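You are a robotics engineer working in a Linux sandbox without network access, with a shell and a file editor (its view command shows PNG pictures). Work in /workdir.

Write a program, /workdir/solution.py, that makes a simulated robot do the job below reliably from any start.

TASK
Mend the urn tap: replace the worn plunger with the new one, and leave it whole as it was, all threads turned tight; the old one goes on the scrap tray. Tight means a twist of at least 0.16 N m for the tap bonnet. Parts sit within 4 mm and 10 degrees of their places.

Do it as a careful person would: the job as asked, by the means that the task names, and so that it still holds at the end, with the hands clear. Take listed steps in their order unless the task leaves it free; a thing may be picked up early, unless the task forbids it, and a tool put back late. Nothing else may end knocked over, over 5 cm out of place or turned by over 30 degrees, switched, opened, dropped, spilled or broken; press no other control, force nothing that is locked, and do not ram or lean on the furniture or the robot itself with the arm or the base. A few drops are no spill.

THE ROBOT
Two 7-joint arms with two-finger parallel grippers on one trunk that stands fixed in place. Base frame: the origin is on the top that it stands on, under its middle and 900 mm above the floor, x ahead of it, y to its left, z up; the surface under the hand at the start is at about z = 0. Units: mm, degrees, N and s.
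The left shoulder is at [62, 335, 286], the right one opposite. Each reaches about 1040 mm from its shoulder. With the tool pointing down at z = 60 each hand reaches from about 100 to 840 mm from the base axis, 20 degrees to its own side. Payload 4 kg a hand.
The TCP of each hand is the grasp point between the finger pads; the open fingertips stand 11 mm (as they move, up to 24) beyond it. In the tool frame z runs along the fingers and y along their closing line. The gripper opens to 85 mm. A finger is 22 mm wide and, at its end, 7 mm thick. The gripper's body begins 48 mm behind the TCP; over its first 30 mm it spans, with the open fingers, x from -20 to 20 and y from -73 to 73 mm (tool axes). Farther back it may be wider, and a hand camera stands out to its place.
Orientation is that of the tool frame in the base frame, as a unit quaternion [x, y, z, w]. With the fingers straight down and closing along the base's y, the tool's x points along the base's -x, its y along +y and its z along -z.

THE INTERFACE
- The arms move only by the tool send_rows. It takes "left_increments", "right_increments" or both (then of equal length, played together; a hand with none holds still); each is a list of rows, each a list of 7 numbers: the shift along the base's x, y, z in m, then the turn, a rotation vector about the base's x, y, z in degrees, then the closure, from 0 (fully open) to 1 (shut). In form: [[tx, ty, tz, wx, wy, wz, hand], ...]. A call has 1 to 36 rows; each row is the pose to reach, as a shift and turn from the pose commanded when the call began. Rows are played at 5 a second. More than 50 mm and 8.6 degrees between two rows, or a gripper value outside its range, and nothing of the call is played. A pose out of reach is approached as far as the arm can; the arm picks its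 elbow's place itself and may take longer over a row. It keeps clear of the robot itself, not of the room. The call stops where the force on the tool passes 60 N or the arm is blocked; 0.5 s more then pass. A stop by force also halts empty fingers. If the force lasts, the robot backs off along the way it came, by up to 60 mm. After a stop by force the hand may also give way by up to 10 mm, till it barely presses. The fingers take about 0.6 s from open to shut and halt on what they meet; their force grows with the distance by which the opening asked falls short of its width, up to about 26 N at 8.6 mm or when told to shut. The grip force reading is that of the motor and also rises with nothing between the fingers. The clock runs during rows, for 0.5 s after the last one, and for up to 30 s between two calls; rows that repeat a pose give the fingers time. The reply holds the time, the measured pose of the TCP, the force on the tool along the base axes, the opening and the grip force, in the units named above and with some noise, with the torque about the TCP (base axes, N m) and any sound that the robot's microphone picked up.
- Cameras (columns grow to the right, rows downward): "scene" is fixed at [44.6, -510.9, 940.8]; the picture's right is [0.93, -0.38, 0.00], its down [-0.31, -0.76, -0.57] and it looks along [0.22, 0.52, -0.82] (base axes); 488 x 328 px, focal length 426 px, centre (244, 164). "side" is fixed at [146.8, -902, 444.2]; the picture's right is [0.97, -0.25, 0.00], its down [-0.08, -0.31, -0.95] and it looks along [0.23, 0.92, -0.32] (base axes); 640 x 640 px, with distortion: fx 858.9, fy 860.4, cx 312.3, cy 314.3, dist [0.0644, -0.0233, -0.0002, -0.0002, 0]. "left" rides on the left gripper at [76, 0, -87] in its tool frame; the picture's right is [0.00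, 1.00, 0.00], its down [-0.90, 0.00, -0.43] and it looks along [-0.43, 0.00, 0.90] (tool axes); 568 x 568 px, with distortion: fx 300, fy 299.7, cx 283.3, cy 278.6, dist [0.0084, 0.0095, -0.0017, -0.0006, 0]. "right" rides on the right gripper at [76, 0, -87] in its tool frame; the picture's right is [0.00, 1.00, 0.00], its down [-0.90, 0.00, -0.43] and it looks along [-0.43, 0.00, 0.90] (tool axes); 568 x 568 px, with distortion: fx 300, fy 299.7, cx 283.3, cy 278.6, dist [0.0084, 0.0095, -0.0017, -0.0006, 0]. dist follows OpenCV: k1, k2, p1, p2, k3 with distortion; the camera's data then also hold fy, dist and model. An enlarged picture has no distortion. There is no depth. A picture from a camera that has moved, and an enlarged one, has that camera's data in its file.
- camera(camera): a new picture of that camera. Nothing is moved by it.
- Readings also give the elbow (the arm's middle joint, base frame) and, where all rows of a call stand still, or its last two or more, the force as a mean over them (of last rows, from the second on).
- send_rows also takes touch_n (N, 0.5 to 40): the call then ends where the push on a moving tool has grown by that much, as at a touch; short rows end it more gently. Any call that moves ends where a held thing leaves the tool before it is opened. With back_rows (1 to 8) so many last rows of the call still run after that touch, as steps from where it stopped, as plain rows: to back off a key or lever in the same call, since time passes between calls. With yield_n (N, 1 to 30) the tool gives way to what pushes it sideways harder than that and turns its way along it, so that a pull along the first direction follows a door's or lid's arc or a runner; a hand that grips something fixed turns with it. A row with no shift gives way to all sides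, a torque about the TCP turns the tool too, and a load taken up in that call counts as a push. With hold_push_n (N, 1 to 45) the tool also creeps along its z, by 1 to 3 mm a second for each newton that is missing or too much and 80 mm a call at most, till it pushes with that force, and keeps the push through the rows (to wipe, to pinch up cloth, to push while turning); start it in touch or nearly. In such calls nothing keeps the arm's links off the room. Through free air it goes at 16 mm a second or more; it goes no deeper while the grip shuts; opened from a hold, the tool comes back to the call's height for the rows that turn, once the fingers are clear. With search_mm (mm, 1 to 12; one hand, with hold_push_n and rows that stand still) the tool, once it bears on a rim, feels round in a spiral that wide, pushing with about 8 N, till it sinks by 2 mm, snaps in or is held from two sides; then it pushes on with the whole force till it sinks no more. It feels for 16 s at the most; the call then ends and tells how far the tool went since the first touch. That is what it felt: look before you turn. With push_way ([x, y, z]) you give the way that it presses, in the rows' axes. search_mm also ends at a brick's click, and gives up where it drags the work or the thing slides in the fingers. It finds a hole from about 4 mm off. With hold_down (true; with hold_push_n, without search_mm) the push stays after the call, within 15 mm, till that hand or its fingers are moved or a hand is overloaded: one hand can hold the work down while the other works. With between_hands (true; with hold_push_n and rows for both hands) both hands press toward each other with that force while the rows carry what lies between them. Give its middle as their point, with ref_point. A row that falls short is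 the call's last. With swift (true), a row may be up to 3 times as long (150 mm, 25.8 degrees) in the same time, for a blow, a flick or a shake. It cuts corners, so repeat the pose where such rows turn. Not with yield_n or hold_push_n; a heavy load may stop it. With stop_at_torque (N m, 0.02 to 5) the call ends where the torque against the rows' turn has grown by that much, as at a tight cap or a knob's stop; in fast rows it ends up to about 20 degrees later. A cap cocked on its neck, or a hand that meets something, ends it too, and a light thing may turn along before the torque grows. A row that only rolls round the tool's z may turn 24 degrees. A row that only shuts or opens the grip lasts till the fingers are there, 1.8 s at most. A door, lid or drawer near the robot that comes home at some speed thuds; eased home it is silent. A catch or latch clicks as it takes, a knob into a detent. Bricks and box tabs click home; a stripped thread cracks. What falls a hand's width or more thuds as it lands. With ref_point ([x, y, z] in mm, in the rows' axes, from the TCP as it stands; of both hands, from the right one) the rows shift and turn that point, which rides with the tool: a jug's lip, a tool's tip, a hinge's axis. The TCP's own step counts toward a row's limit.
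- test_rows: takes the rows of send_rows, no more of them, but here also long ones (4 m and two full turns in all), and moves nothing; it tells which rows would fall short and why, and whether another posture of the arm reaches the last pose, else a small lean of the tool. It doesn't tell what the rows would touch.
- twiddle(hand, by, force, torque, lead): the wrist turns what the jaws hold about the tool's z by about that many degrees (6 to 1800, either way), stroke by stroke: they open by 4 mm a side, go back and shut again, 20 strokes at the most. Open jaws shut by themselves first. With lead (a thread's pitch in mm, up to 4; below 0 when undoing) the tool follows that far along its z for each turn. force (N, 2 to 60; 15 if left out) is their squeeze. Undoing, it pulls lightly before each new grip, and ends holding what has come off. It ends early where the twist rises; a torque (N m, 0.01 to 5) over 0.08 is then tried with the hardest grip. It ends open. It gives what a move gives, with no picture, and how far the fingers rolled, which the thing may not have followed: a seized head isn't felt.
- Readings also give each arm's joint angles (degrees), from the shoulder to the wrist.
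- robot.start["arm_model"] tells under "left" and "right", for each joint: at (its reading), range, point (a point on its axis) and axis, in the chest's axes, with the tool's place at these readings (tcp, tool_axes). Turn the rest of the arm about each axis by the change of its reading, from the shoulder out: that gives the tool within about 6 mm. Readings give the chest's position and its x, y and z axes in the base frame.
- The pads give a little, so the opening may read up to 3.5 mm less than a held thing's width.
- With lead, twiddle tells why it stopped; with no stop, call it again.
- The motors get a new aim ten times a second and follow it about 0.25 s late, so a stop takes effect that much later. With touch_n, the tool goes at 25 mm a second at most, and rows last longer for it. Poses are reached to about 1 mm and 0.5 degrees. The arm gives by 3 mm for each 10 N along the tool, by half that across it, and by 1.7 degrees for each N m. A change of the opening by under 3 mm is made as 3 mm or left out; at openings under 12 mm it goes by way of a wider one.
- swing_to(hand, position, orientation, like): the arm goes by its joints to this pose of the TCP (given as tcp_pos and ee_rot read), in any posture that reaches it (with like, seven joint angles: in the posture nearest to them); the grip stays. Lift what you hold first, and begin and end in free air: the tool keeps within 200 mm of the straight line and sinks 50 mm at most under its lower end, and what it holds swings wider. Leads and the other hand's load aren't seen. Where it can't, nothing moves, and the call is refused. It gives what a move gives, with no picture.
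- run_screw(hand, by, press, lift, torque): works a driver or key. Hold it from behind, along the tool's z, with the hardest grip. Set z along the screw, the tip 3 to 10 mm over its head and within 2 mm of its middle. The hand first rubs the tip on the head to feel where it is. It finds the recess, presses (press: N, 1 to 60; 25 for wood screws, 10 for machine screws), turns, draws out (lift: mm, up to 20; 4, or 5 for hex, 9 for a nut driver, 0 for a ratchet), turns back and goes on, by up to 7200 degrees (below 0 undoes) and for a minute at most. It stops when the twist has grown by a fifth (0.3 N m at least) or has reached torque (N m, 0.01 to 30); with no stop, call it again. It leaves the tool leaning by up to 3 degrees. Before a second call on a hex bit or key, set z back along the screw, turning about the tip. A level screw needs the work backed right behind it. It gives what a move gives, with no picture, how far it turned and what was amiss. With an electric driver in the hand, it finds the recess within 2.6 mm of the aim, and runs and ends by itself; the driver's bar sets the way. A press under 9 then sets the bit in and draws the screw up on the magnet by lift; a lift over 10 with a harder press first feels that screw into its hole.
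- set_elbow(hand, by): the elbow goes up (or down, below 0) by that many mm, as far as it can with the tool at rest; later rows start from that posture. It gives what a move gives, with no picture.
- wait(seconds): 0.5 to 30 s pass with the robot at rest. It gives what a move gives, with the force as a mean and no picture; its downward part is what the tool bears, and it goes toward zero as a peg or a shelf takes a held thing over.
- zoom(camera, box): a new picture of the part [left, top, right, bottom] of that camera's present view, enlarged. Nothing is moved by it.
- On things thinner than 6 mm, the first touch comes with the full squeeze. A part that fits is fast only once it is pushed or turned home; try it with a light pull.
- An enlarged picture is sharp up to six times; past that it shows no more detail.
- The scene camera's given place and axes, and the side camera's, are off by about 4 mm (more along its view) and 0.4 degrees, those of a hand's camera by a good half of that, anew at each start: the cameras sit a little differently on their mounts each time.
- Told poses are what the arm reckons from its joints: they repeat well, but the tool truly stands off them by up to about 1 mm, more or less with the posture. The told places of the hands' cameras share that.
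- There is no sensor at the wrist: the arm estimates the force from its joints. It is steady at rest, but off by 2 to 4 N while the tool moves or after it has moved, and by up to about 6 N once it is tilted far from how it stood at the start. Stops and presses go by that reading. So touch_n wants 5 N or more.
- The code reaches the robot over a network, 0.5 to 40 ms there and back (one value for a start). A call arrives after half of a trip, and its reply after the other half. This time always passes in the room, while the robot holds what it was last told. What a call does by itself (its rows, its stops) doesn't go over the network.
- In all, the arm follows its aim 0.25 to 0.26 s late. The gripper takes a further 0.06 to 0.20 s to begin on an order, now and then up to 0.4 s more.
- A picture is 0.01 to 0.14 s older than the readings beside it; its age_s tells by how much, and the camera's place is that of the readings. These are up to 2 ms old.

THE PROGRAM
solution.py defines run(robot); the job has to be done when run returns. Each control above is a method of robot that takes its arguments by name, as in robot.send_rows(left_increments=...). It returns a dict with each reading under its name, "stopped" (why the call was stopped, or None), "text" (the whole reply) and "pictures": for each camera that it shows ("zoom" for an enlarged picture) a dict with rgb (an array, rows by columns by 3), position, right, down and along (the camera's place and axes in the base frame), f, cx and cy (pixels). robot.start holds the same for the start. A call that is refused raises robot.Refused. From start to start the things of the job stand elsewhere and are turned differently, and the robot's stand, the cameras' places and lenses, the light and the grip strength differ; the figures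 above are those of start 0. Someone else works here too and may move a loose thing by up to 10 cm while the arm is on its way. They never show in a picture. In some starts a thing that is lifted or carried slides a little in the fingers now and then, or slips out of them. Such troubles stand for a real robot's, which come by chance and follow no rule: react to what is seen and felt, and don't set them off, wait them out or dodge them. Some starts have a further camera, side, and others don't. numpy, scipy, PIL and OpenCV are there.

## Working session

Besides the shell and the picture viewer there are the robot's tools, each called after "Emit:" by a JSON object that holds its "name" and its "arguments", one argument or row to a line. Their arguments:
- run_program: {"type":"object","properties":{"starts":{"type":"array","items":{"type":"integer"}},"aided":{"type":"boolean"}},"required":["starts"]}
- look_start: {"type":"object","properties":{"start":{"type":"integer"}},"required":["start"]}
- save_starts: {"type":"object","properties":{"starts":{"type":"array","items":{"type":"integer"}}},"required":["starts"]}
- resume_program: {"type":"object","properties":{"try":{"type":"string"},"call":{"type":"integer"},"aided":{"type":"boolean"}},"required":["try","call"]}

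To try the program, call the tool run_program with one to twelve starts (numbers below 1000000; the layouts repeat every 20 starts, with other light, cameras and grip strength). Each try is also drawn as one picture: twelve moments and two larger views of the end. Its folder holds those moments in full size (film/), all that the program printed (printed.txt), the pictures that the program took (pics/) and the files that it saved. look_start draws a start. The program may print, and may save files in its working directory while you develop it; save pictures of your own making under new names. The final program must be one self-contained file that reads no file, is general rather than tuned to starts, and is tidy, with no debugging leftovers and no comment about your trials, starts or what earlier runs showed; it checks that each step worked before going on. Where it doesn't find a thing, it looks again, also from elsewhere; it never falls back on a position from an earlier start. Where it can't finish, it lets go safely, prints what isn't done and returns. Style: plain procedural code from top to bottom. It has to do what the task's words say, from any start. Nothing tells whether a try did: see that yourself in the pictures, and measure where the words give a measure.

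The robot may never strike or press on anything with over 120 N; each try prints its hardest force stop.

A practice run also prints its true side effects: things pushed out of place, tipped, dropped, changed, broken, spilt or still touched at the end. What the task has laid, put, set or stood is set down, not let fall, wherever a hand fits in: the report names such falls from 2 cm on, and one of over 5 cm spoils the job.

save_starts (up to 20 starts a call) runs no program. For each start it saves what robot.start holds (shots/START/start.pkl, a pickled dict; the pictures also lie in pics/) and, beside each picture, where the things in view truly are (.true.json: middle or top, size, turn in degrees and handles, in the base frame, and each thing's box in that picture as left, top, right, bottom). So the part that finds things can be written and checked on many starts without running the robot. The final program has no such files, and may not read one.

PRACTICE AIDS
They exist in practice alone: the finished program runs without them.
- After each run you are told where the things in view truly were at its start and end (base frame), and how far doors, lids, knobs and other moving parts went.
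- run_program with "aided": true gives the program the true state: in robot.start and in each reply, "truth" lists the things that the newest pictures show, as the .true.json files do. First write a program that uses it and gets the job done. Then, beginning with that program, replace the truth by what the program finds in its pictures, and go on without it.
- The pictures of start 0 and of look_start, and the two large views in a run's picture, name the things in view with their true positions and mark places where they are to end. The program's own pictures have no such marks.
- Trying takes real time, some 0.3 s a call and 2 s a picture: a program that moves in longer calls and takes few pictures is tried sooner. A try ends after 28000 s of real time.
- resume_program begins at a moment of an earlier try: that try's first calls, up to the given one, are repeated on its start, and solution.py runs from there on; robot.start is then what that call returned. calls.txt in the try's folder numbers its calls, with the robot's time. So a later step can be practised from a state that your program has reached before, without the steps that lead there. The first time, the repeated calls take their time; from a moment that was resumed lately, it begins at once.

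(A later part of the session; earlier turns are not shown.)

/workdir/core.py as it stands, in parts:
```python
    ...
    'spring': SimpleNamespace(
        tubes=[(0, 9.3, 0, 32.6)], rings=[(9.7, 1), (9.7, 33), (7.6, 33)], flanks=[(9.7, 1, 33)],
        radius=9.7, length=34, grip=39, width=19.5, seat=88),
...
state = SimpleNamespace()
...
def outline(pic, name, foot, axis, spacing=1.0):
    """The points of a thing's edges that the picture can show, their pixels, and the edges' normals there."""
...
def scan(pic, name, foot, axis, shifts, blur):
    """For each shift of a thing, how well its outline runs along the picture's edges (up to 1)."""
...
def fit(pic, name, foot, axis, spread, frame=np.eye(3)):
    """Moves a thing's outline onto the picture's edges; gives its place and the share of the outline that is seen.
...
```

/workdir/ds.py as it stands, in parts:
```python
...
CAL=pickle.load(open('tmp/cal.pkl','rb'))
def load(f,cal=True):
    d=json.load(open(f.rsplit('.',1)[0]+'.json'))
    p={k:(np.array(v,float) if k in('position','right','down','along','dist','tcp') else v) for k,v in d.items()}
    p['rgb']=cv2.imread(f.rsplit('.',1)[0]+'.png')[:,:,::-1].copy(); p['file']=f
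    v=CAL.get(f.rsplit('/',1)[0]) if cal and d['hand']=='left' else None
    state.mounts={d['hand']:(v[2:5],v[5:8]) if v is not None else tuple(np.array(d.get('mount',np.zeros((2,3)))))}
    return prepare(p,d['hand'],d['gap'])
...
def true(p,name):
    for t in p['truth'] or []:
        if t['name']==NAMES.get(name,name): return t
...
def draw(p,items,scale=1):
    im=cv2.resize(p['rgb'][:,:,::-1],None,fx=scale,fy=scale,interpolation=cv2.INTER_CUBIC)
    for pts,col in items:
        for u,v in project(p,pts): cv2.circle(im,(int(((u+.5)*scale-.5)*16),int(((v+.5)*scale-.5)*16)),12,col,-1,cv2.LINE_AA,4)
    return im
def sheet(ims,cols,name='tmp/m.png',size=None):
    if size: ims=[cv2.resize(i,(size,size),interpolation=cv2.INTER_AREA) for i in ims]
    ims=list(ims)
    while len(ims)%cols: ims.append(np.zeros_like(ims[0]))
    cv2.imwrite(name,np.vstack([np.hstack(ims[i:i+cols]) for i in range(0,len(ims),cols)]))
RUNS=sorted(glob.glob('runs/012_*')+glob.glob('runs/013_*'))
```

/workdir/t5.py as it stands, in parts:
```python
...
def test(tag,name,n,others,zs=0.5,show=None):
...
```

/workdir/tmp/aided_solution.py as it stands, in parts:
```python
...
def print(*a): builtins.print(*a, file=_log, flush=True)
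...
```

View /workdir/tmp/m.png

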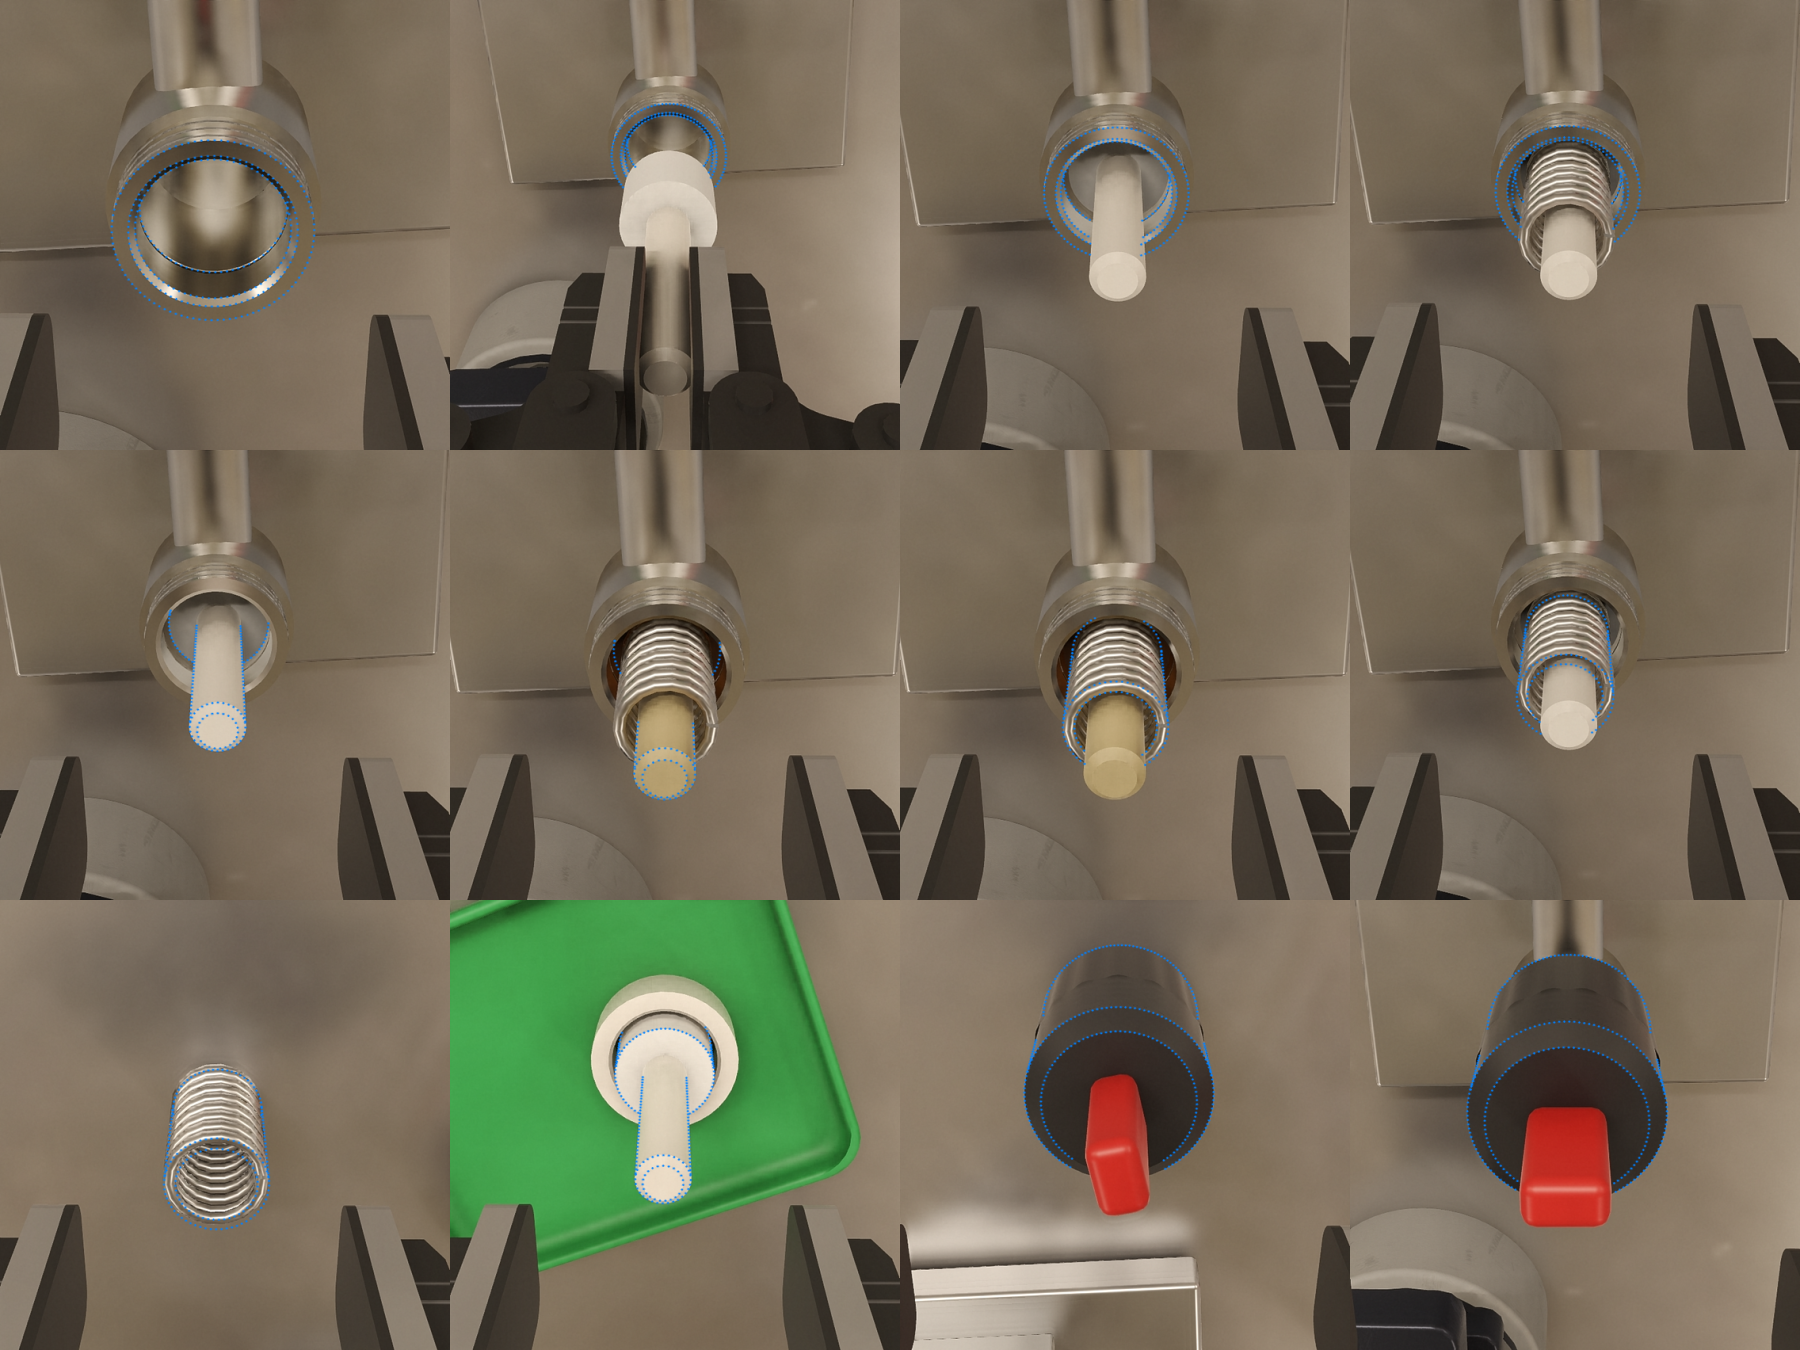

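```bash
cd /workdir && cat > t6.py <<'EOF'
from t5 import *
S=SHAPES['spring']
for name,rings,top in (('a',[(9.7,1),(9.7,32),(7.6,32)],31.6),('b',[(9.5,h) for h in range(1,33,3)]+[(9.7,32.5),(7.6,32.5)],32),('c',[(9.5,h) for h in range(1,33,2)]+[(8.6,33)],32.6),('d',[(9.7,1),(8.7,2.5),(8.7,33)],32.5)):
    S.rings=rings; S.tubes=[(0,9.2 if name!='d' else 8.4,0,top)]; print(name)
    test('over_tap_spring','spring',0,['worn plunger'],.3)
    test('fitted_spring','spring',0,['new plunger'],.3)
    test('over_tap_spring','spring',1,[],.3)
for run in RUNS[:5]:
    for f in glob.glob(run+'/d*_fitted_spring.json')+glob.glob(run+'/d010*.json'):
        d=json.load(open(f)); print(f[5:],[(t['centre'],t['tilt'],t['yaw'],t['foot_top_z']) for t in d['truth'] if 'spring' in t['name']])
EOF
python3 t6.py
```

```text
a
over_tap_spring    spring       n 12 mean [-1.71 -0.05 -1.71 -0.05 -0.02] sd [0.78 0.21 1.12 0.25 0.09] max [2.82 0.34 3.9  0.51 0.17] q 0.56..0.86 s 0.70..0.80
fitted_spring      spring       n 8 mean [-2.31  0.36 -2.72  0.41 -0.01] sd [0.54 0.33 0.85 0.44 0.06] max [3.41 0.94 3.96 1.27 0.13] q 0.61..0.73 s 0.59..0.72
over_tap_spring    spring       n 8 mean [-0.76 -0.16 -0.84 -0.13 -0.23] sd [0.92 0.53 0.97 0.48 0.04] max [1.96 0.83 2.15 0.78 0.29] q 0.75..0.91 s 0.62..0.68
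b
over_tap_spring    spring       n 12 mean [-0.58  0.   -0.37 -0.01  0.11] sd [1.13 0.28 1.12 0.24 0.13] max [2.28 0.54 1.91 0.4  0.31] q 0.67..0.85 s 0.64..0.76
fitted_spring      spring       n 8 mean [-1.85  0.28 -1.78  0.27 -0.01] sd [0.66 0.45 0.73 0.48 0.04] max [2.89 1.22 2.77 1.24 0.09] q 0.72..0.80 s 0.61..0.69
over_tap_spring    spring       n 8 mean [-0.77 -0.24 -0.88 -0.19 -0.23] sd [0.95 0.64 0.93 0.46 0.1 ] max [2.03 1.13 1.99 0.82 0.39] q 0.81..0.90 s 0.47..0.62
c
over_tap_spring    spring       n 12 mean [-0.27 -0.13 -0.06 -0.26  0.22] sd [1.57 0.29 1.51 0.25 0.18] max [4.21 0.61 4.09 0.65 0.54] q 0.76..0.84 s 0.68..0.79
fitted_spring      spring       n 8 mean [-1.93  0.17 -1.81  0.15  0.13] sd [0.65 0.36 0.71 0.43 0.1 ] max [3.25 0.82 3.18 0.86 0.25] q 0.75..0.86 s 0.61..0.69
over_tap_spring    spring       n 8 mean [ 0.   -0.43 -0.07 -0.21 -0.18] sd [0.69 0.53 0.7  0.36 0.15] max [1.32 1.19 1.4  0.74 0.42] q 0.84..0.92 s 0.47..0.66
d
over_tap_spring    spring       n 12 mean [-1.46 -0.03 -1.49 -0.02  0.06] sd [0.55 0.35 0.46 0.26 0.08] max [2.39 0.77 2.28 0.48 0.23] q 0.71..0.85 s 0.77..0.85
fitted_spring      spring       n 8 mean [-2.25  0.25 -1.91  0.31 -0.  ] sd [0.64 0.28 0.78 0.35 0.06] max [3.27 0.79 3.29 0.84 0.1 ] q 0.68..0.87 s 0.67..0.77
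over_tap_spring    spring       n 8 mean [-0.09 -0.52 -0.16 -0.16 -0.13] sd [0.58 0.38 0.71 0.36 0.1 ] max [1.21 1.06 1.44 0.73 0.25] q 0.77..0.94 s 0.62..0.74
012_start2/d024_fitted_spring.json [([157.0, -57.0, 105.0], 0, -88.0, [88.0, 122.0])]
012_start2/d010_over_tap_spring.json [([157.0, -57.0, 105.0], 0, -88.0, [88.0, 122.0])]
012_start5/d024_fitted_spring.json [([143.0, 62.0, 105.0], 0, -70.0, [88.0, 122.0])]
012_start5/d010_over_tap_spring.json [([142.0, 61.0, 105.0], 0, -68.0, [88.0, 122.0])]
013_start1/d010_over_tap_spring.json [([287.0, 66.0, 105.0], 0, -51.0, [88.0, 122.0])]
013_start10/d024_fitted_spring.json [([200.0, 66.0, 105.0], 0, -19.0, [88.0, 122.0])]
013_start10/d010_over_tap_spring.json [([200.0, 65.0, 105.0], 0, -19.0, [88.0, 122.0])]
013_start11/d010_over_tap_spring.json [([280.0, 127.0, 105.0], 0, -138.0, [88.0, 122.0])]
```

```bash
cd /workdir && python3 - <<'EOF'
import re
s=open('core.py').read()
s=s.replace("tubes=[(0, 9.3, 0, 32.6)], rings=[(9.7, 1), (9.7, 33), (7.6, 33)], flanks=[(9.7, 1, 33)],","tubes=[(0, 8.4, 0, 32.5)], rings=[(9.7, 1), (8.7, 2.5), (8.7, 33)], flanks=[(9.7, 1, 33)],")
open('core.py','w').write(s)
EOF
cat > t7.py <<'EOF'
from t5 import *
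def held(tag,name,n,grip,spread):
    E=[];Q=[];ims=[];T=[]
    for run in RUNS:
        fs=sorted(glob.glob(run+'/d*_%s.png'%tag))
        if len(fs)<=n: continue
        p=load(fs[n]); ax=np.r_[CAL[run][:2],0]; state.places={}
        if not true(p,name): continue
        foot=p['tcp']+p['tool'][:,2]*grip; axis=-p['tool'][:,2]
        sh=np.arange(-8,20,.5)[:,None]*-axis; s=scan(p,name,foot,axis,sh,.6); f0=foot+sh[s.argmax()]
        f,a,q=fit(p,name,f0,axis,spread,p['tool'])
        E.append(np.r_[p['tool'].T@(f-foot),(p['tool'].T@a)[0]*57.3,sh[s.argmax()][2]]);Q.append(q)
        T.append(true(p,name)['foot_top_z'][0]-f[2])
        ims.append(draw(p,[(outline(p,name,f,a)[0],(255,128,0))]))
    E=np.array(E); print(tag,n,'q %.2f..%.2f'%(min(Q),max(Q))); print('  x',E[:,0],'\n  y',E[:,1],'\n  z',E[:,2],'\n  true z - fit',np.array(T),'\n  tilt',E[:,3])
    return ims
if __name__=='__main__':
    ims=held('held_new_plunger','new plunger',0,69,[1,.5,2,.3,1.5,.1])[:4]
    ims+=held('held_tap_spring','spring',0,40,[.5,.5,2,.3,1,.1])[:2]
    ims+=held('held_tap_spring','spring',1,40,[.5,.5,2,.3,1,.1])[:2]
    ims+=held('held_tap_bonnet','bonnet',0,50,[1,.5,2,.3,1.5,.1])[:2]
    ims+=held('held_tap_bonnet','bonnet',1,50,[1,.5,2,.3,1.5,.1])[:2]
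    sheet(ims,4,size=450)
EOF
python3 t7.py
```

```text
held_new_plunger 0 q 0.80..0.99
  x [ 0.24 -0.52 -1.75 -0.97  1.03  0.05 -1.2   0.35 -0.61] 
  y [-0.11 -0.07  0.18 -1.79 -0.26 -0.54 -0.03 -0.15 -0.01] 
  z [ 2.34  1.74 10.3  17.26  3.14  3.21  0.86  5.47  1.38] 
  true z - fit [2.3  1.01 1.23 0.31 2.41 3.02 1.93 2.6  1.65] 
  tilt [-0.93 -0.78 -0.69 -0.72 -1.27 -1.51 -0.16 -0.88 -0.55]
held_tap_spring 0 q 0.70..0.91
  x [-0.62 -0.6   0.03 -0.63 -1.27 -0.54 -0.31 -0.97 -0.08 -0.62 -0.23 -0.23] 
  y [ 0.27  0.22  0.12  0.01  0.21  0.14 -0.07  0.04  0.02  0.21  0.04  0.3 ] 
  z [ 0.49  0.28 19.88 -0.21  2.9   0.44  3.3   1.06 -1.7   1.22 -0.02  0.87] 
  true z - fit [ 0.25  0.65  0.48 -1.06  2.76  0.3   3.32  1.71 -2.26  1.06 -0.07  0.76] 
  tilt [ 1.16  0.59 -0.48  0.93  1.02  0.39  0.46  0.75  0.66  0.33  0.6   1.13]
held_tap_spring 1 q 0.69..0.92
  x [ 0.05 -0.31 -0.4  -0.52 -0.26  0.01  0.3   0.11 -0.01] 
  y [ 0.02  0.47 -0.08  0.41 -0.17  0.12 -0.09  0.06 -0.09] 
  z [ 0.3   1.47 -0.23  0.39  0.27  6.13  3.45  2.04  9.58] 
  true z - fit [ 0.12  1.52 -1.08  0.17  0.47  5.7   3.57  1.53  0.68] 
  tilt [ 0.81  0.94  0.74 -0.6   0.84  0.31  0.4  -0.19  0.31]
held_tap_bonnet 0 q 0.88..0.97
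  x [ 1.03  0.61  0.65  1.94  0.77  0.14 -0.61 -0.45  0.76  0.54  0.22  0.81] 
  y [ 0.3  -0.24  0.19 -0.25 -0.08 -0.2  -0.08 -0.24 -0.17 -0.08  0.05 -0.38] 
  z [-0.45 -0.32 -0.5  -0.37 -0.02 -0.92  0.03 -0.78 -0.46 -0.49 -0.77 -0.01] 
  true z - fit [-0.32  0.07 -0.75 -0.2  -0.11  0.07 -1.06 -0.93 -0.49 -0.07  0.55  0.21] 
  tilt [-0.23 -0.38  0.12 -0.37 -0.03 -0.41 -0.18 -0.2  -0.61 -0.03  0.03 -0.22]
held_tap_bonnet 1 q 0.91..0.98
  x [ 1.13  1.66  0.68  0.79  1.75  1.67  0.33  0.55 -0.66] 
  y [ 0.02 -0.13 -0.1  -0.17  0.14 -0.16 -0.31 -0.12 -0.03] 
  z [ 0.71  0.22  0.02 -0.23 -0.46 -0.39 -0.11  0.11  1.08] 
  true z - fit [ 0.11 -0.5  -0.59 -0.53 -1.56 -0.36  0.93  0.03 -0.46] 
  tilt [-0.12 -0.37 -0.38 -0.42 -0.31 -0.1  -0.32 -0.05 -0.09]
```

View /workdir/tmp/m.png

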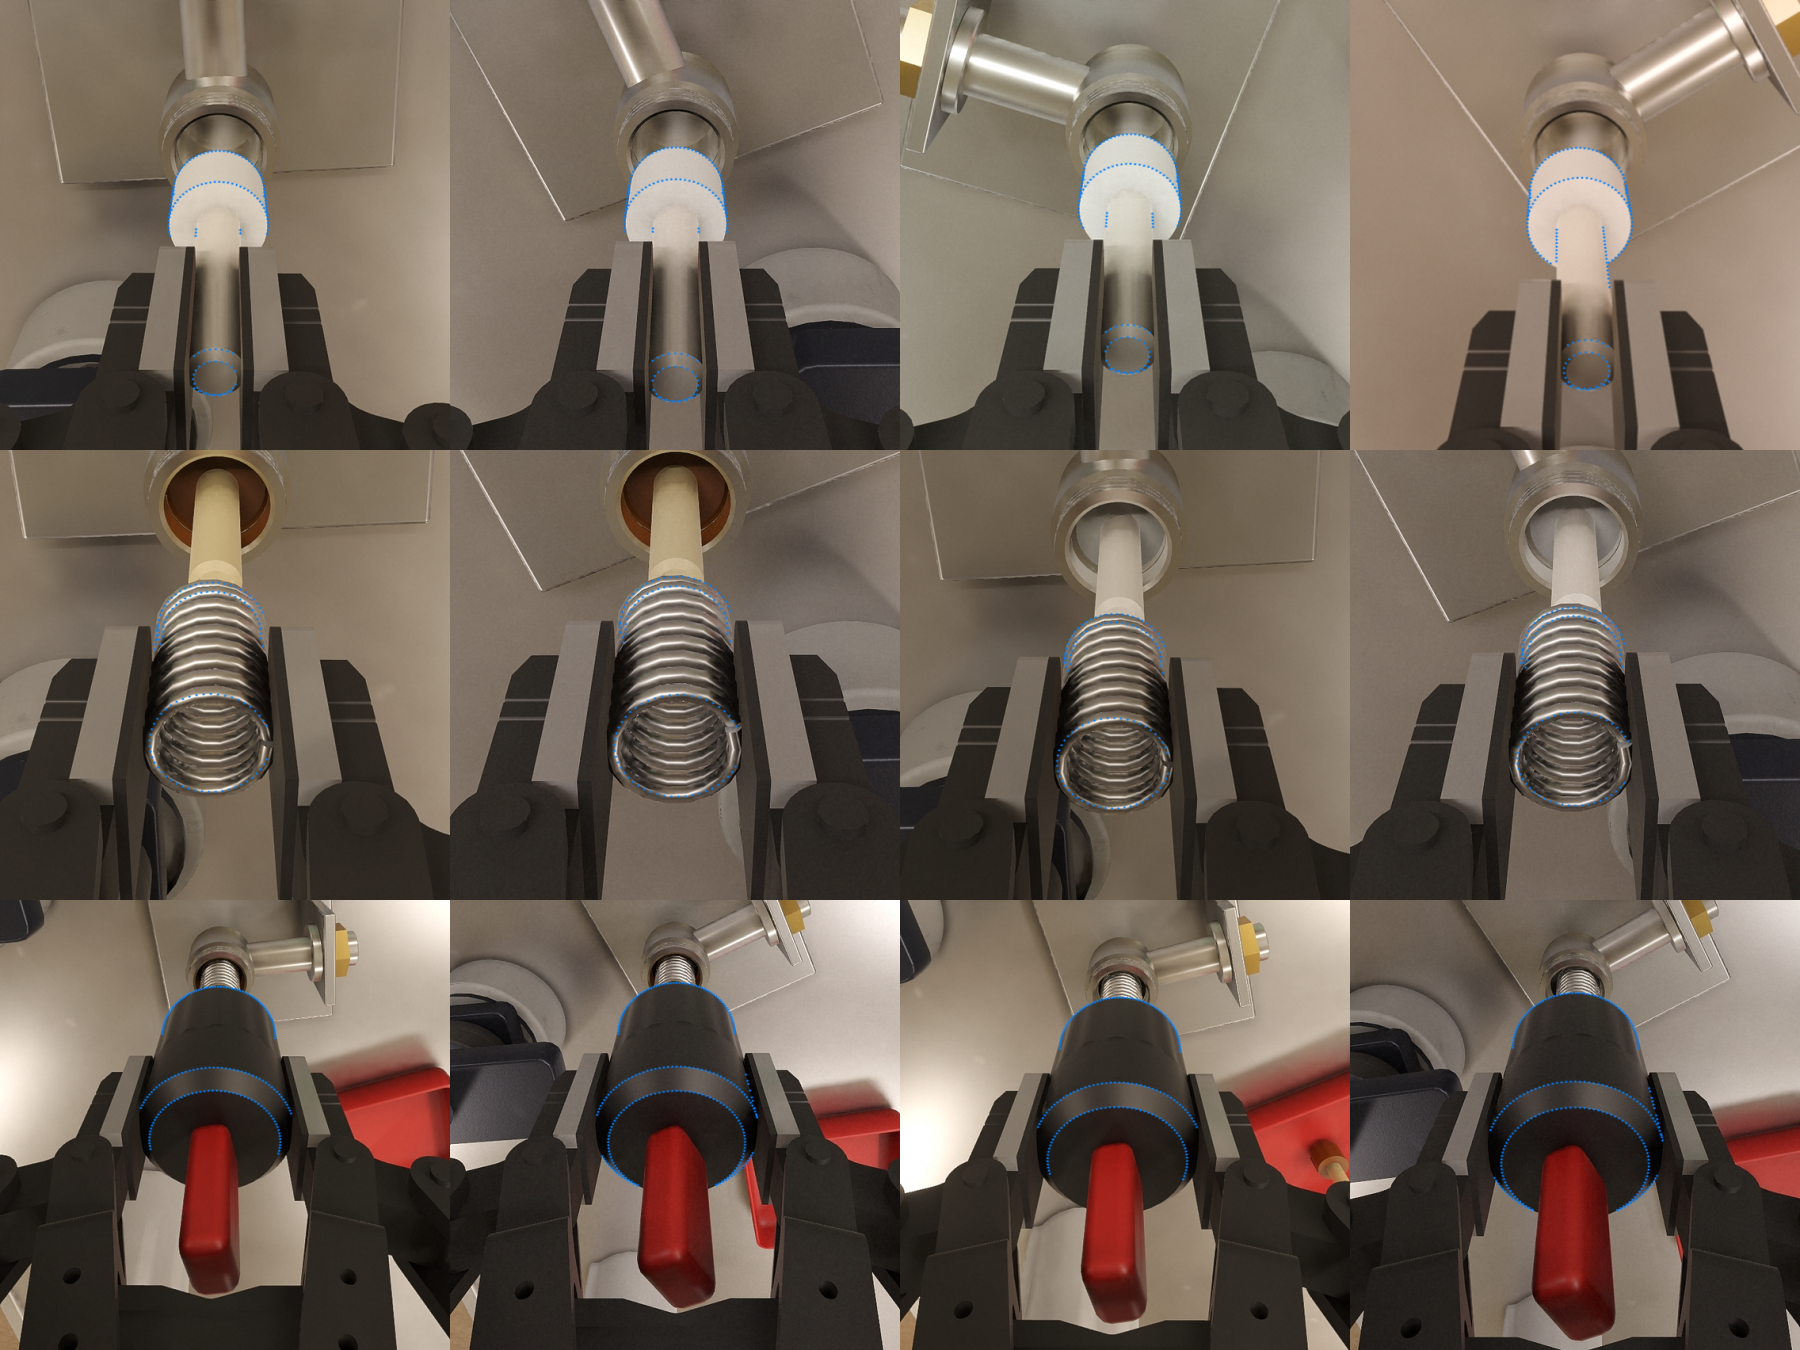

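```bash
cd /workdir && cat > t8.py <<'EOF'
from t5 import *
P=[(load(f),run) for run in RUNS for f in sorted(glob.glob(run+'/d*_held_new_plunger.png'))]
for r,hl,ht in ((11.5,5,22),(11.5,4,22),(11.5,3,22),(11.45,4,22),(11.4,4,22),(11.4,5,22)):
    PLUNGER.rings=[(r,hl),(r,ht),(5.05,70.6),(3.7,72)]; PLUNGER.flanks=[(r,hl,ht),(5.05,23,70)]; PLUNGER.tubes[0]=(0,11.1,hl,ht-.3)
    E=[]
    for p,run in P:
        name='new plunger'; state.places={}
        foot=p['tcp']+p['tool'][:,2]*69; axis=-p['tool'][:,2]
        sh=np.arange(-8,20,.5)[:,None]*-axis; s=scan(p,name,foot,axis,sh,.6); f0=foot+sh[s.argmax()]
        f,a,q=fit(p,name,f0,axis,[1,.5,2,.3,1.5,.1],p['tool'])
        E.append([true(p,name)['foot_top_z'][0]-f[2],(p['tool'].T@a)[0]*57.3,q,(p['tool'].T@(f-foot))[0]])
    E=np.array(E); print(r,hl,ht,E.mean(0),E.std(0))
EOF
python3 t8.py; grep -n "!!\|^put\|^grip" runs/013_start1/log.txt | cut -c1-220
```

```text
11.5 5 22 [ 1.05 -0.72  0.93  0.09] [0.81 0.31 0.04 0.95]
11.5 4 22 [ 0.69 -0.2   0.88 -0.22] [0.69 0.32 0.06 0.93]
11.5 3 22 [ 0.52  0.23  0.82 -0.63] [0.65 0.31 0.04 0.95]
11.45 4 22 [ 0.45 -0.16  0.88 -0.08] [0.72 0.29 0.04 0.98]
11.4 4 22 [ 0.1  -0.07  0.9   0.11] [0.76 0.27 0.05 1.  ]
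11.4 5 22 [ 0.46 -0.58  0.93  0.42] [0.86 0.27 0.03 1.  ]
8:put tap bonnet t=104 [167.1, 137.6, 57.8] yaw 179.2 F [-0.6, 0.6, 0.8] Mz -0.21 g 40.8 37.5 
10:grip tap spring t=112 [286.4, 65.0, 147.0] yaw 179.0 F [0.2, -1.0, 2.7] Mz -0.16 g 9.6 37.9 
11:put tap spring t=119 [338.8, -64.0, 80.2] yaw 178.9 F [-0.3, 1.4, 3.2] Mz -0.14 g 9.6 37.7 ['stopped in row 2 (left hand): the force on the tool changed by as much as was asked; the commanded pose now li']
13:grip worn plunger t=133 [339.3, -64.1, 135.0] yaw 179.2 F [0.7, 0.5, 1.5] Mz 0.1 g 0.0 30.6 
14:!! STOP worn plunger None t0 133.2
```

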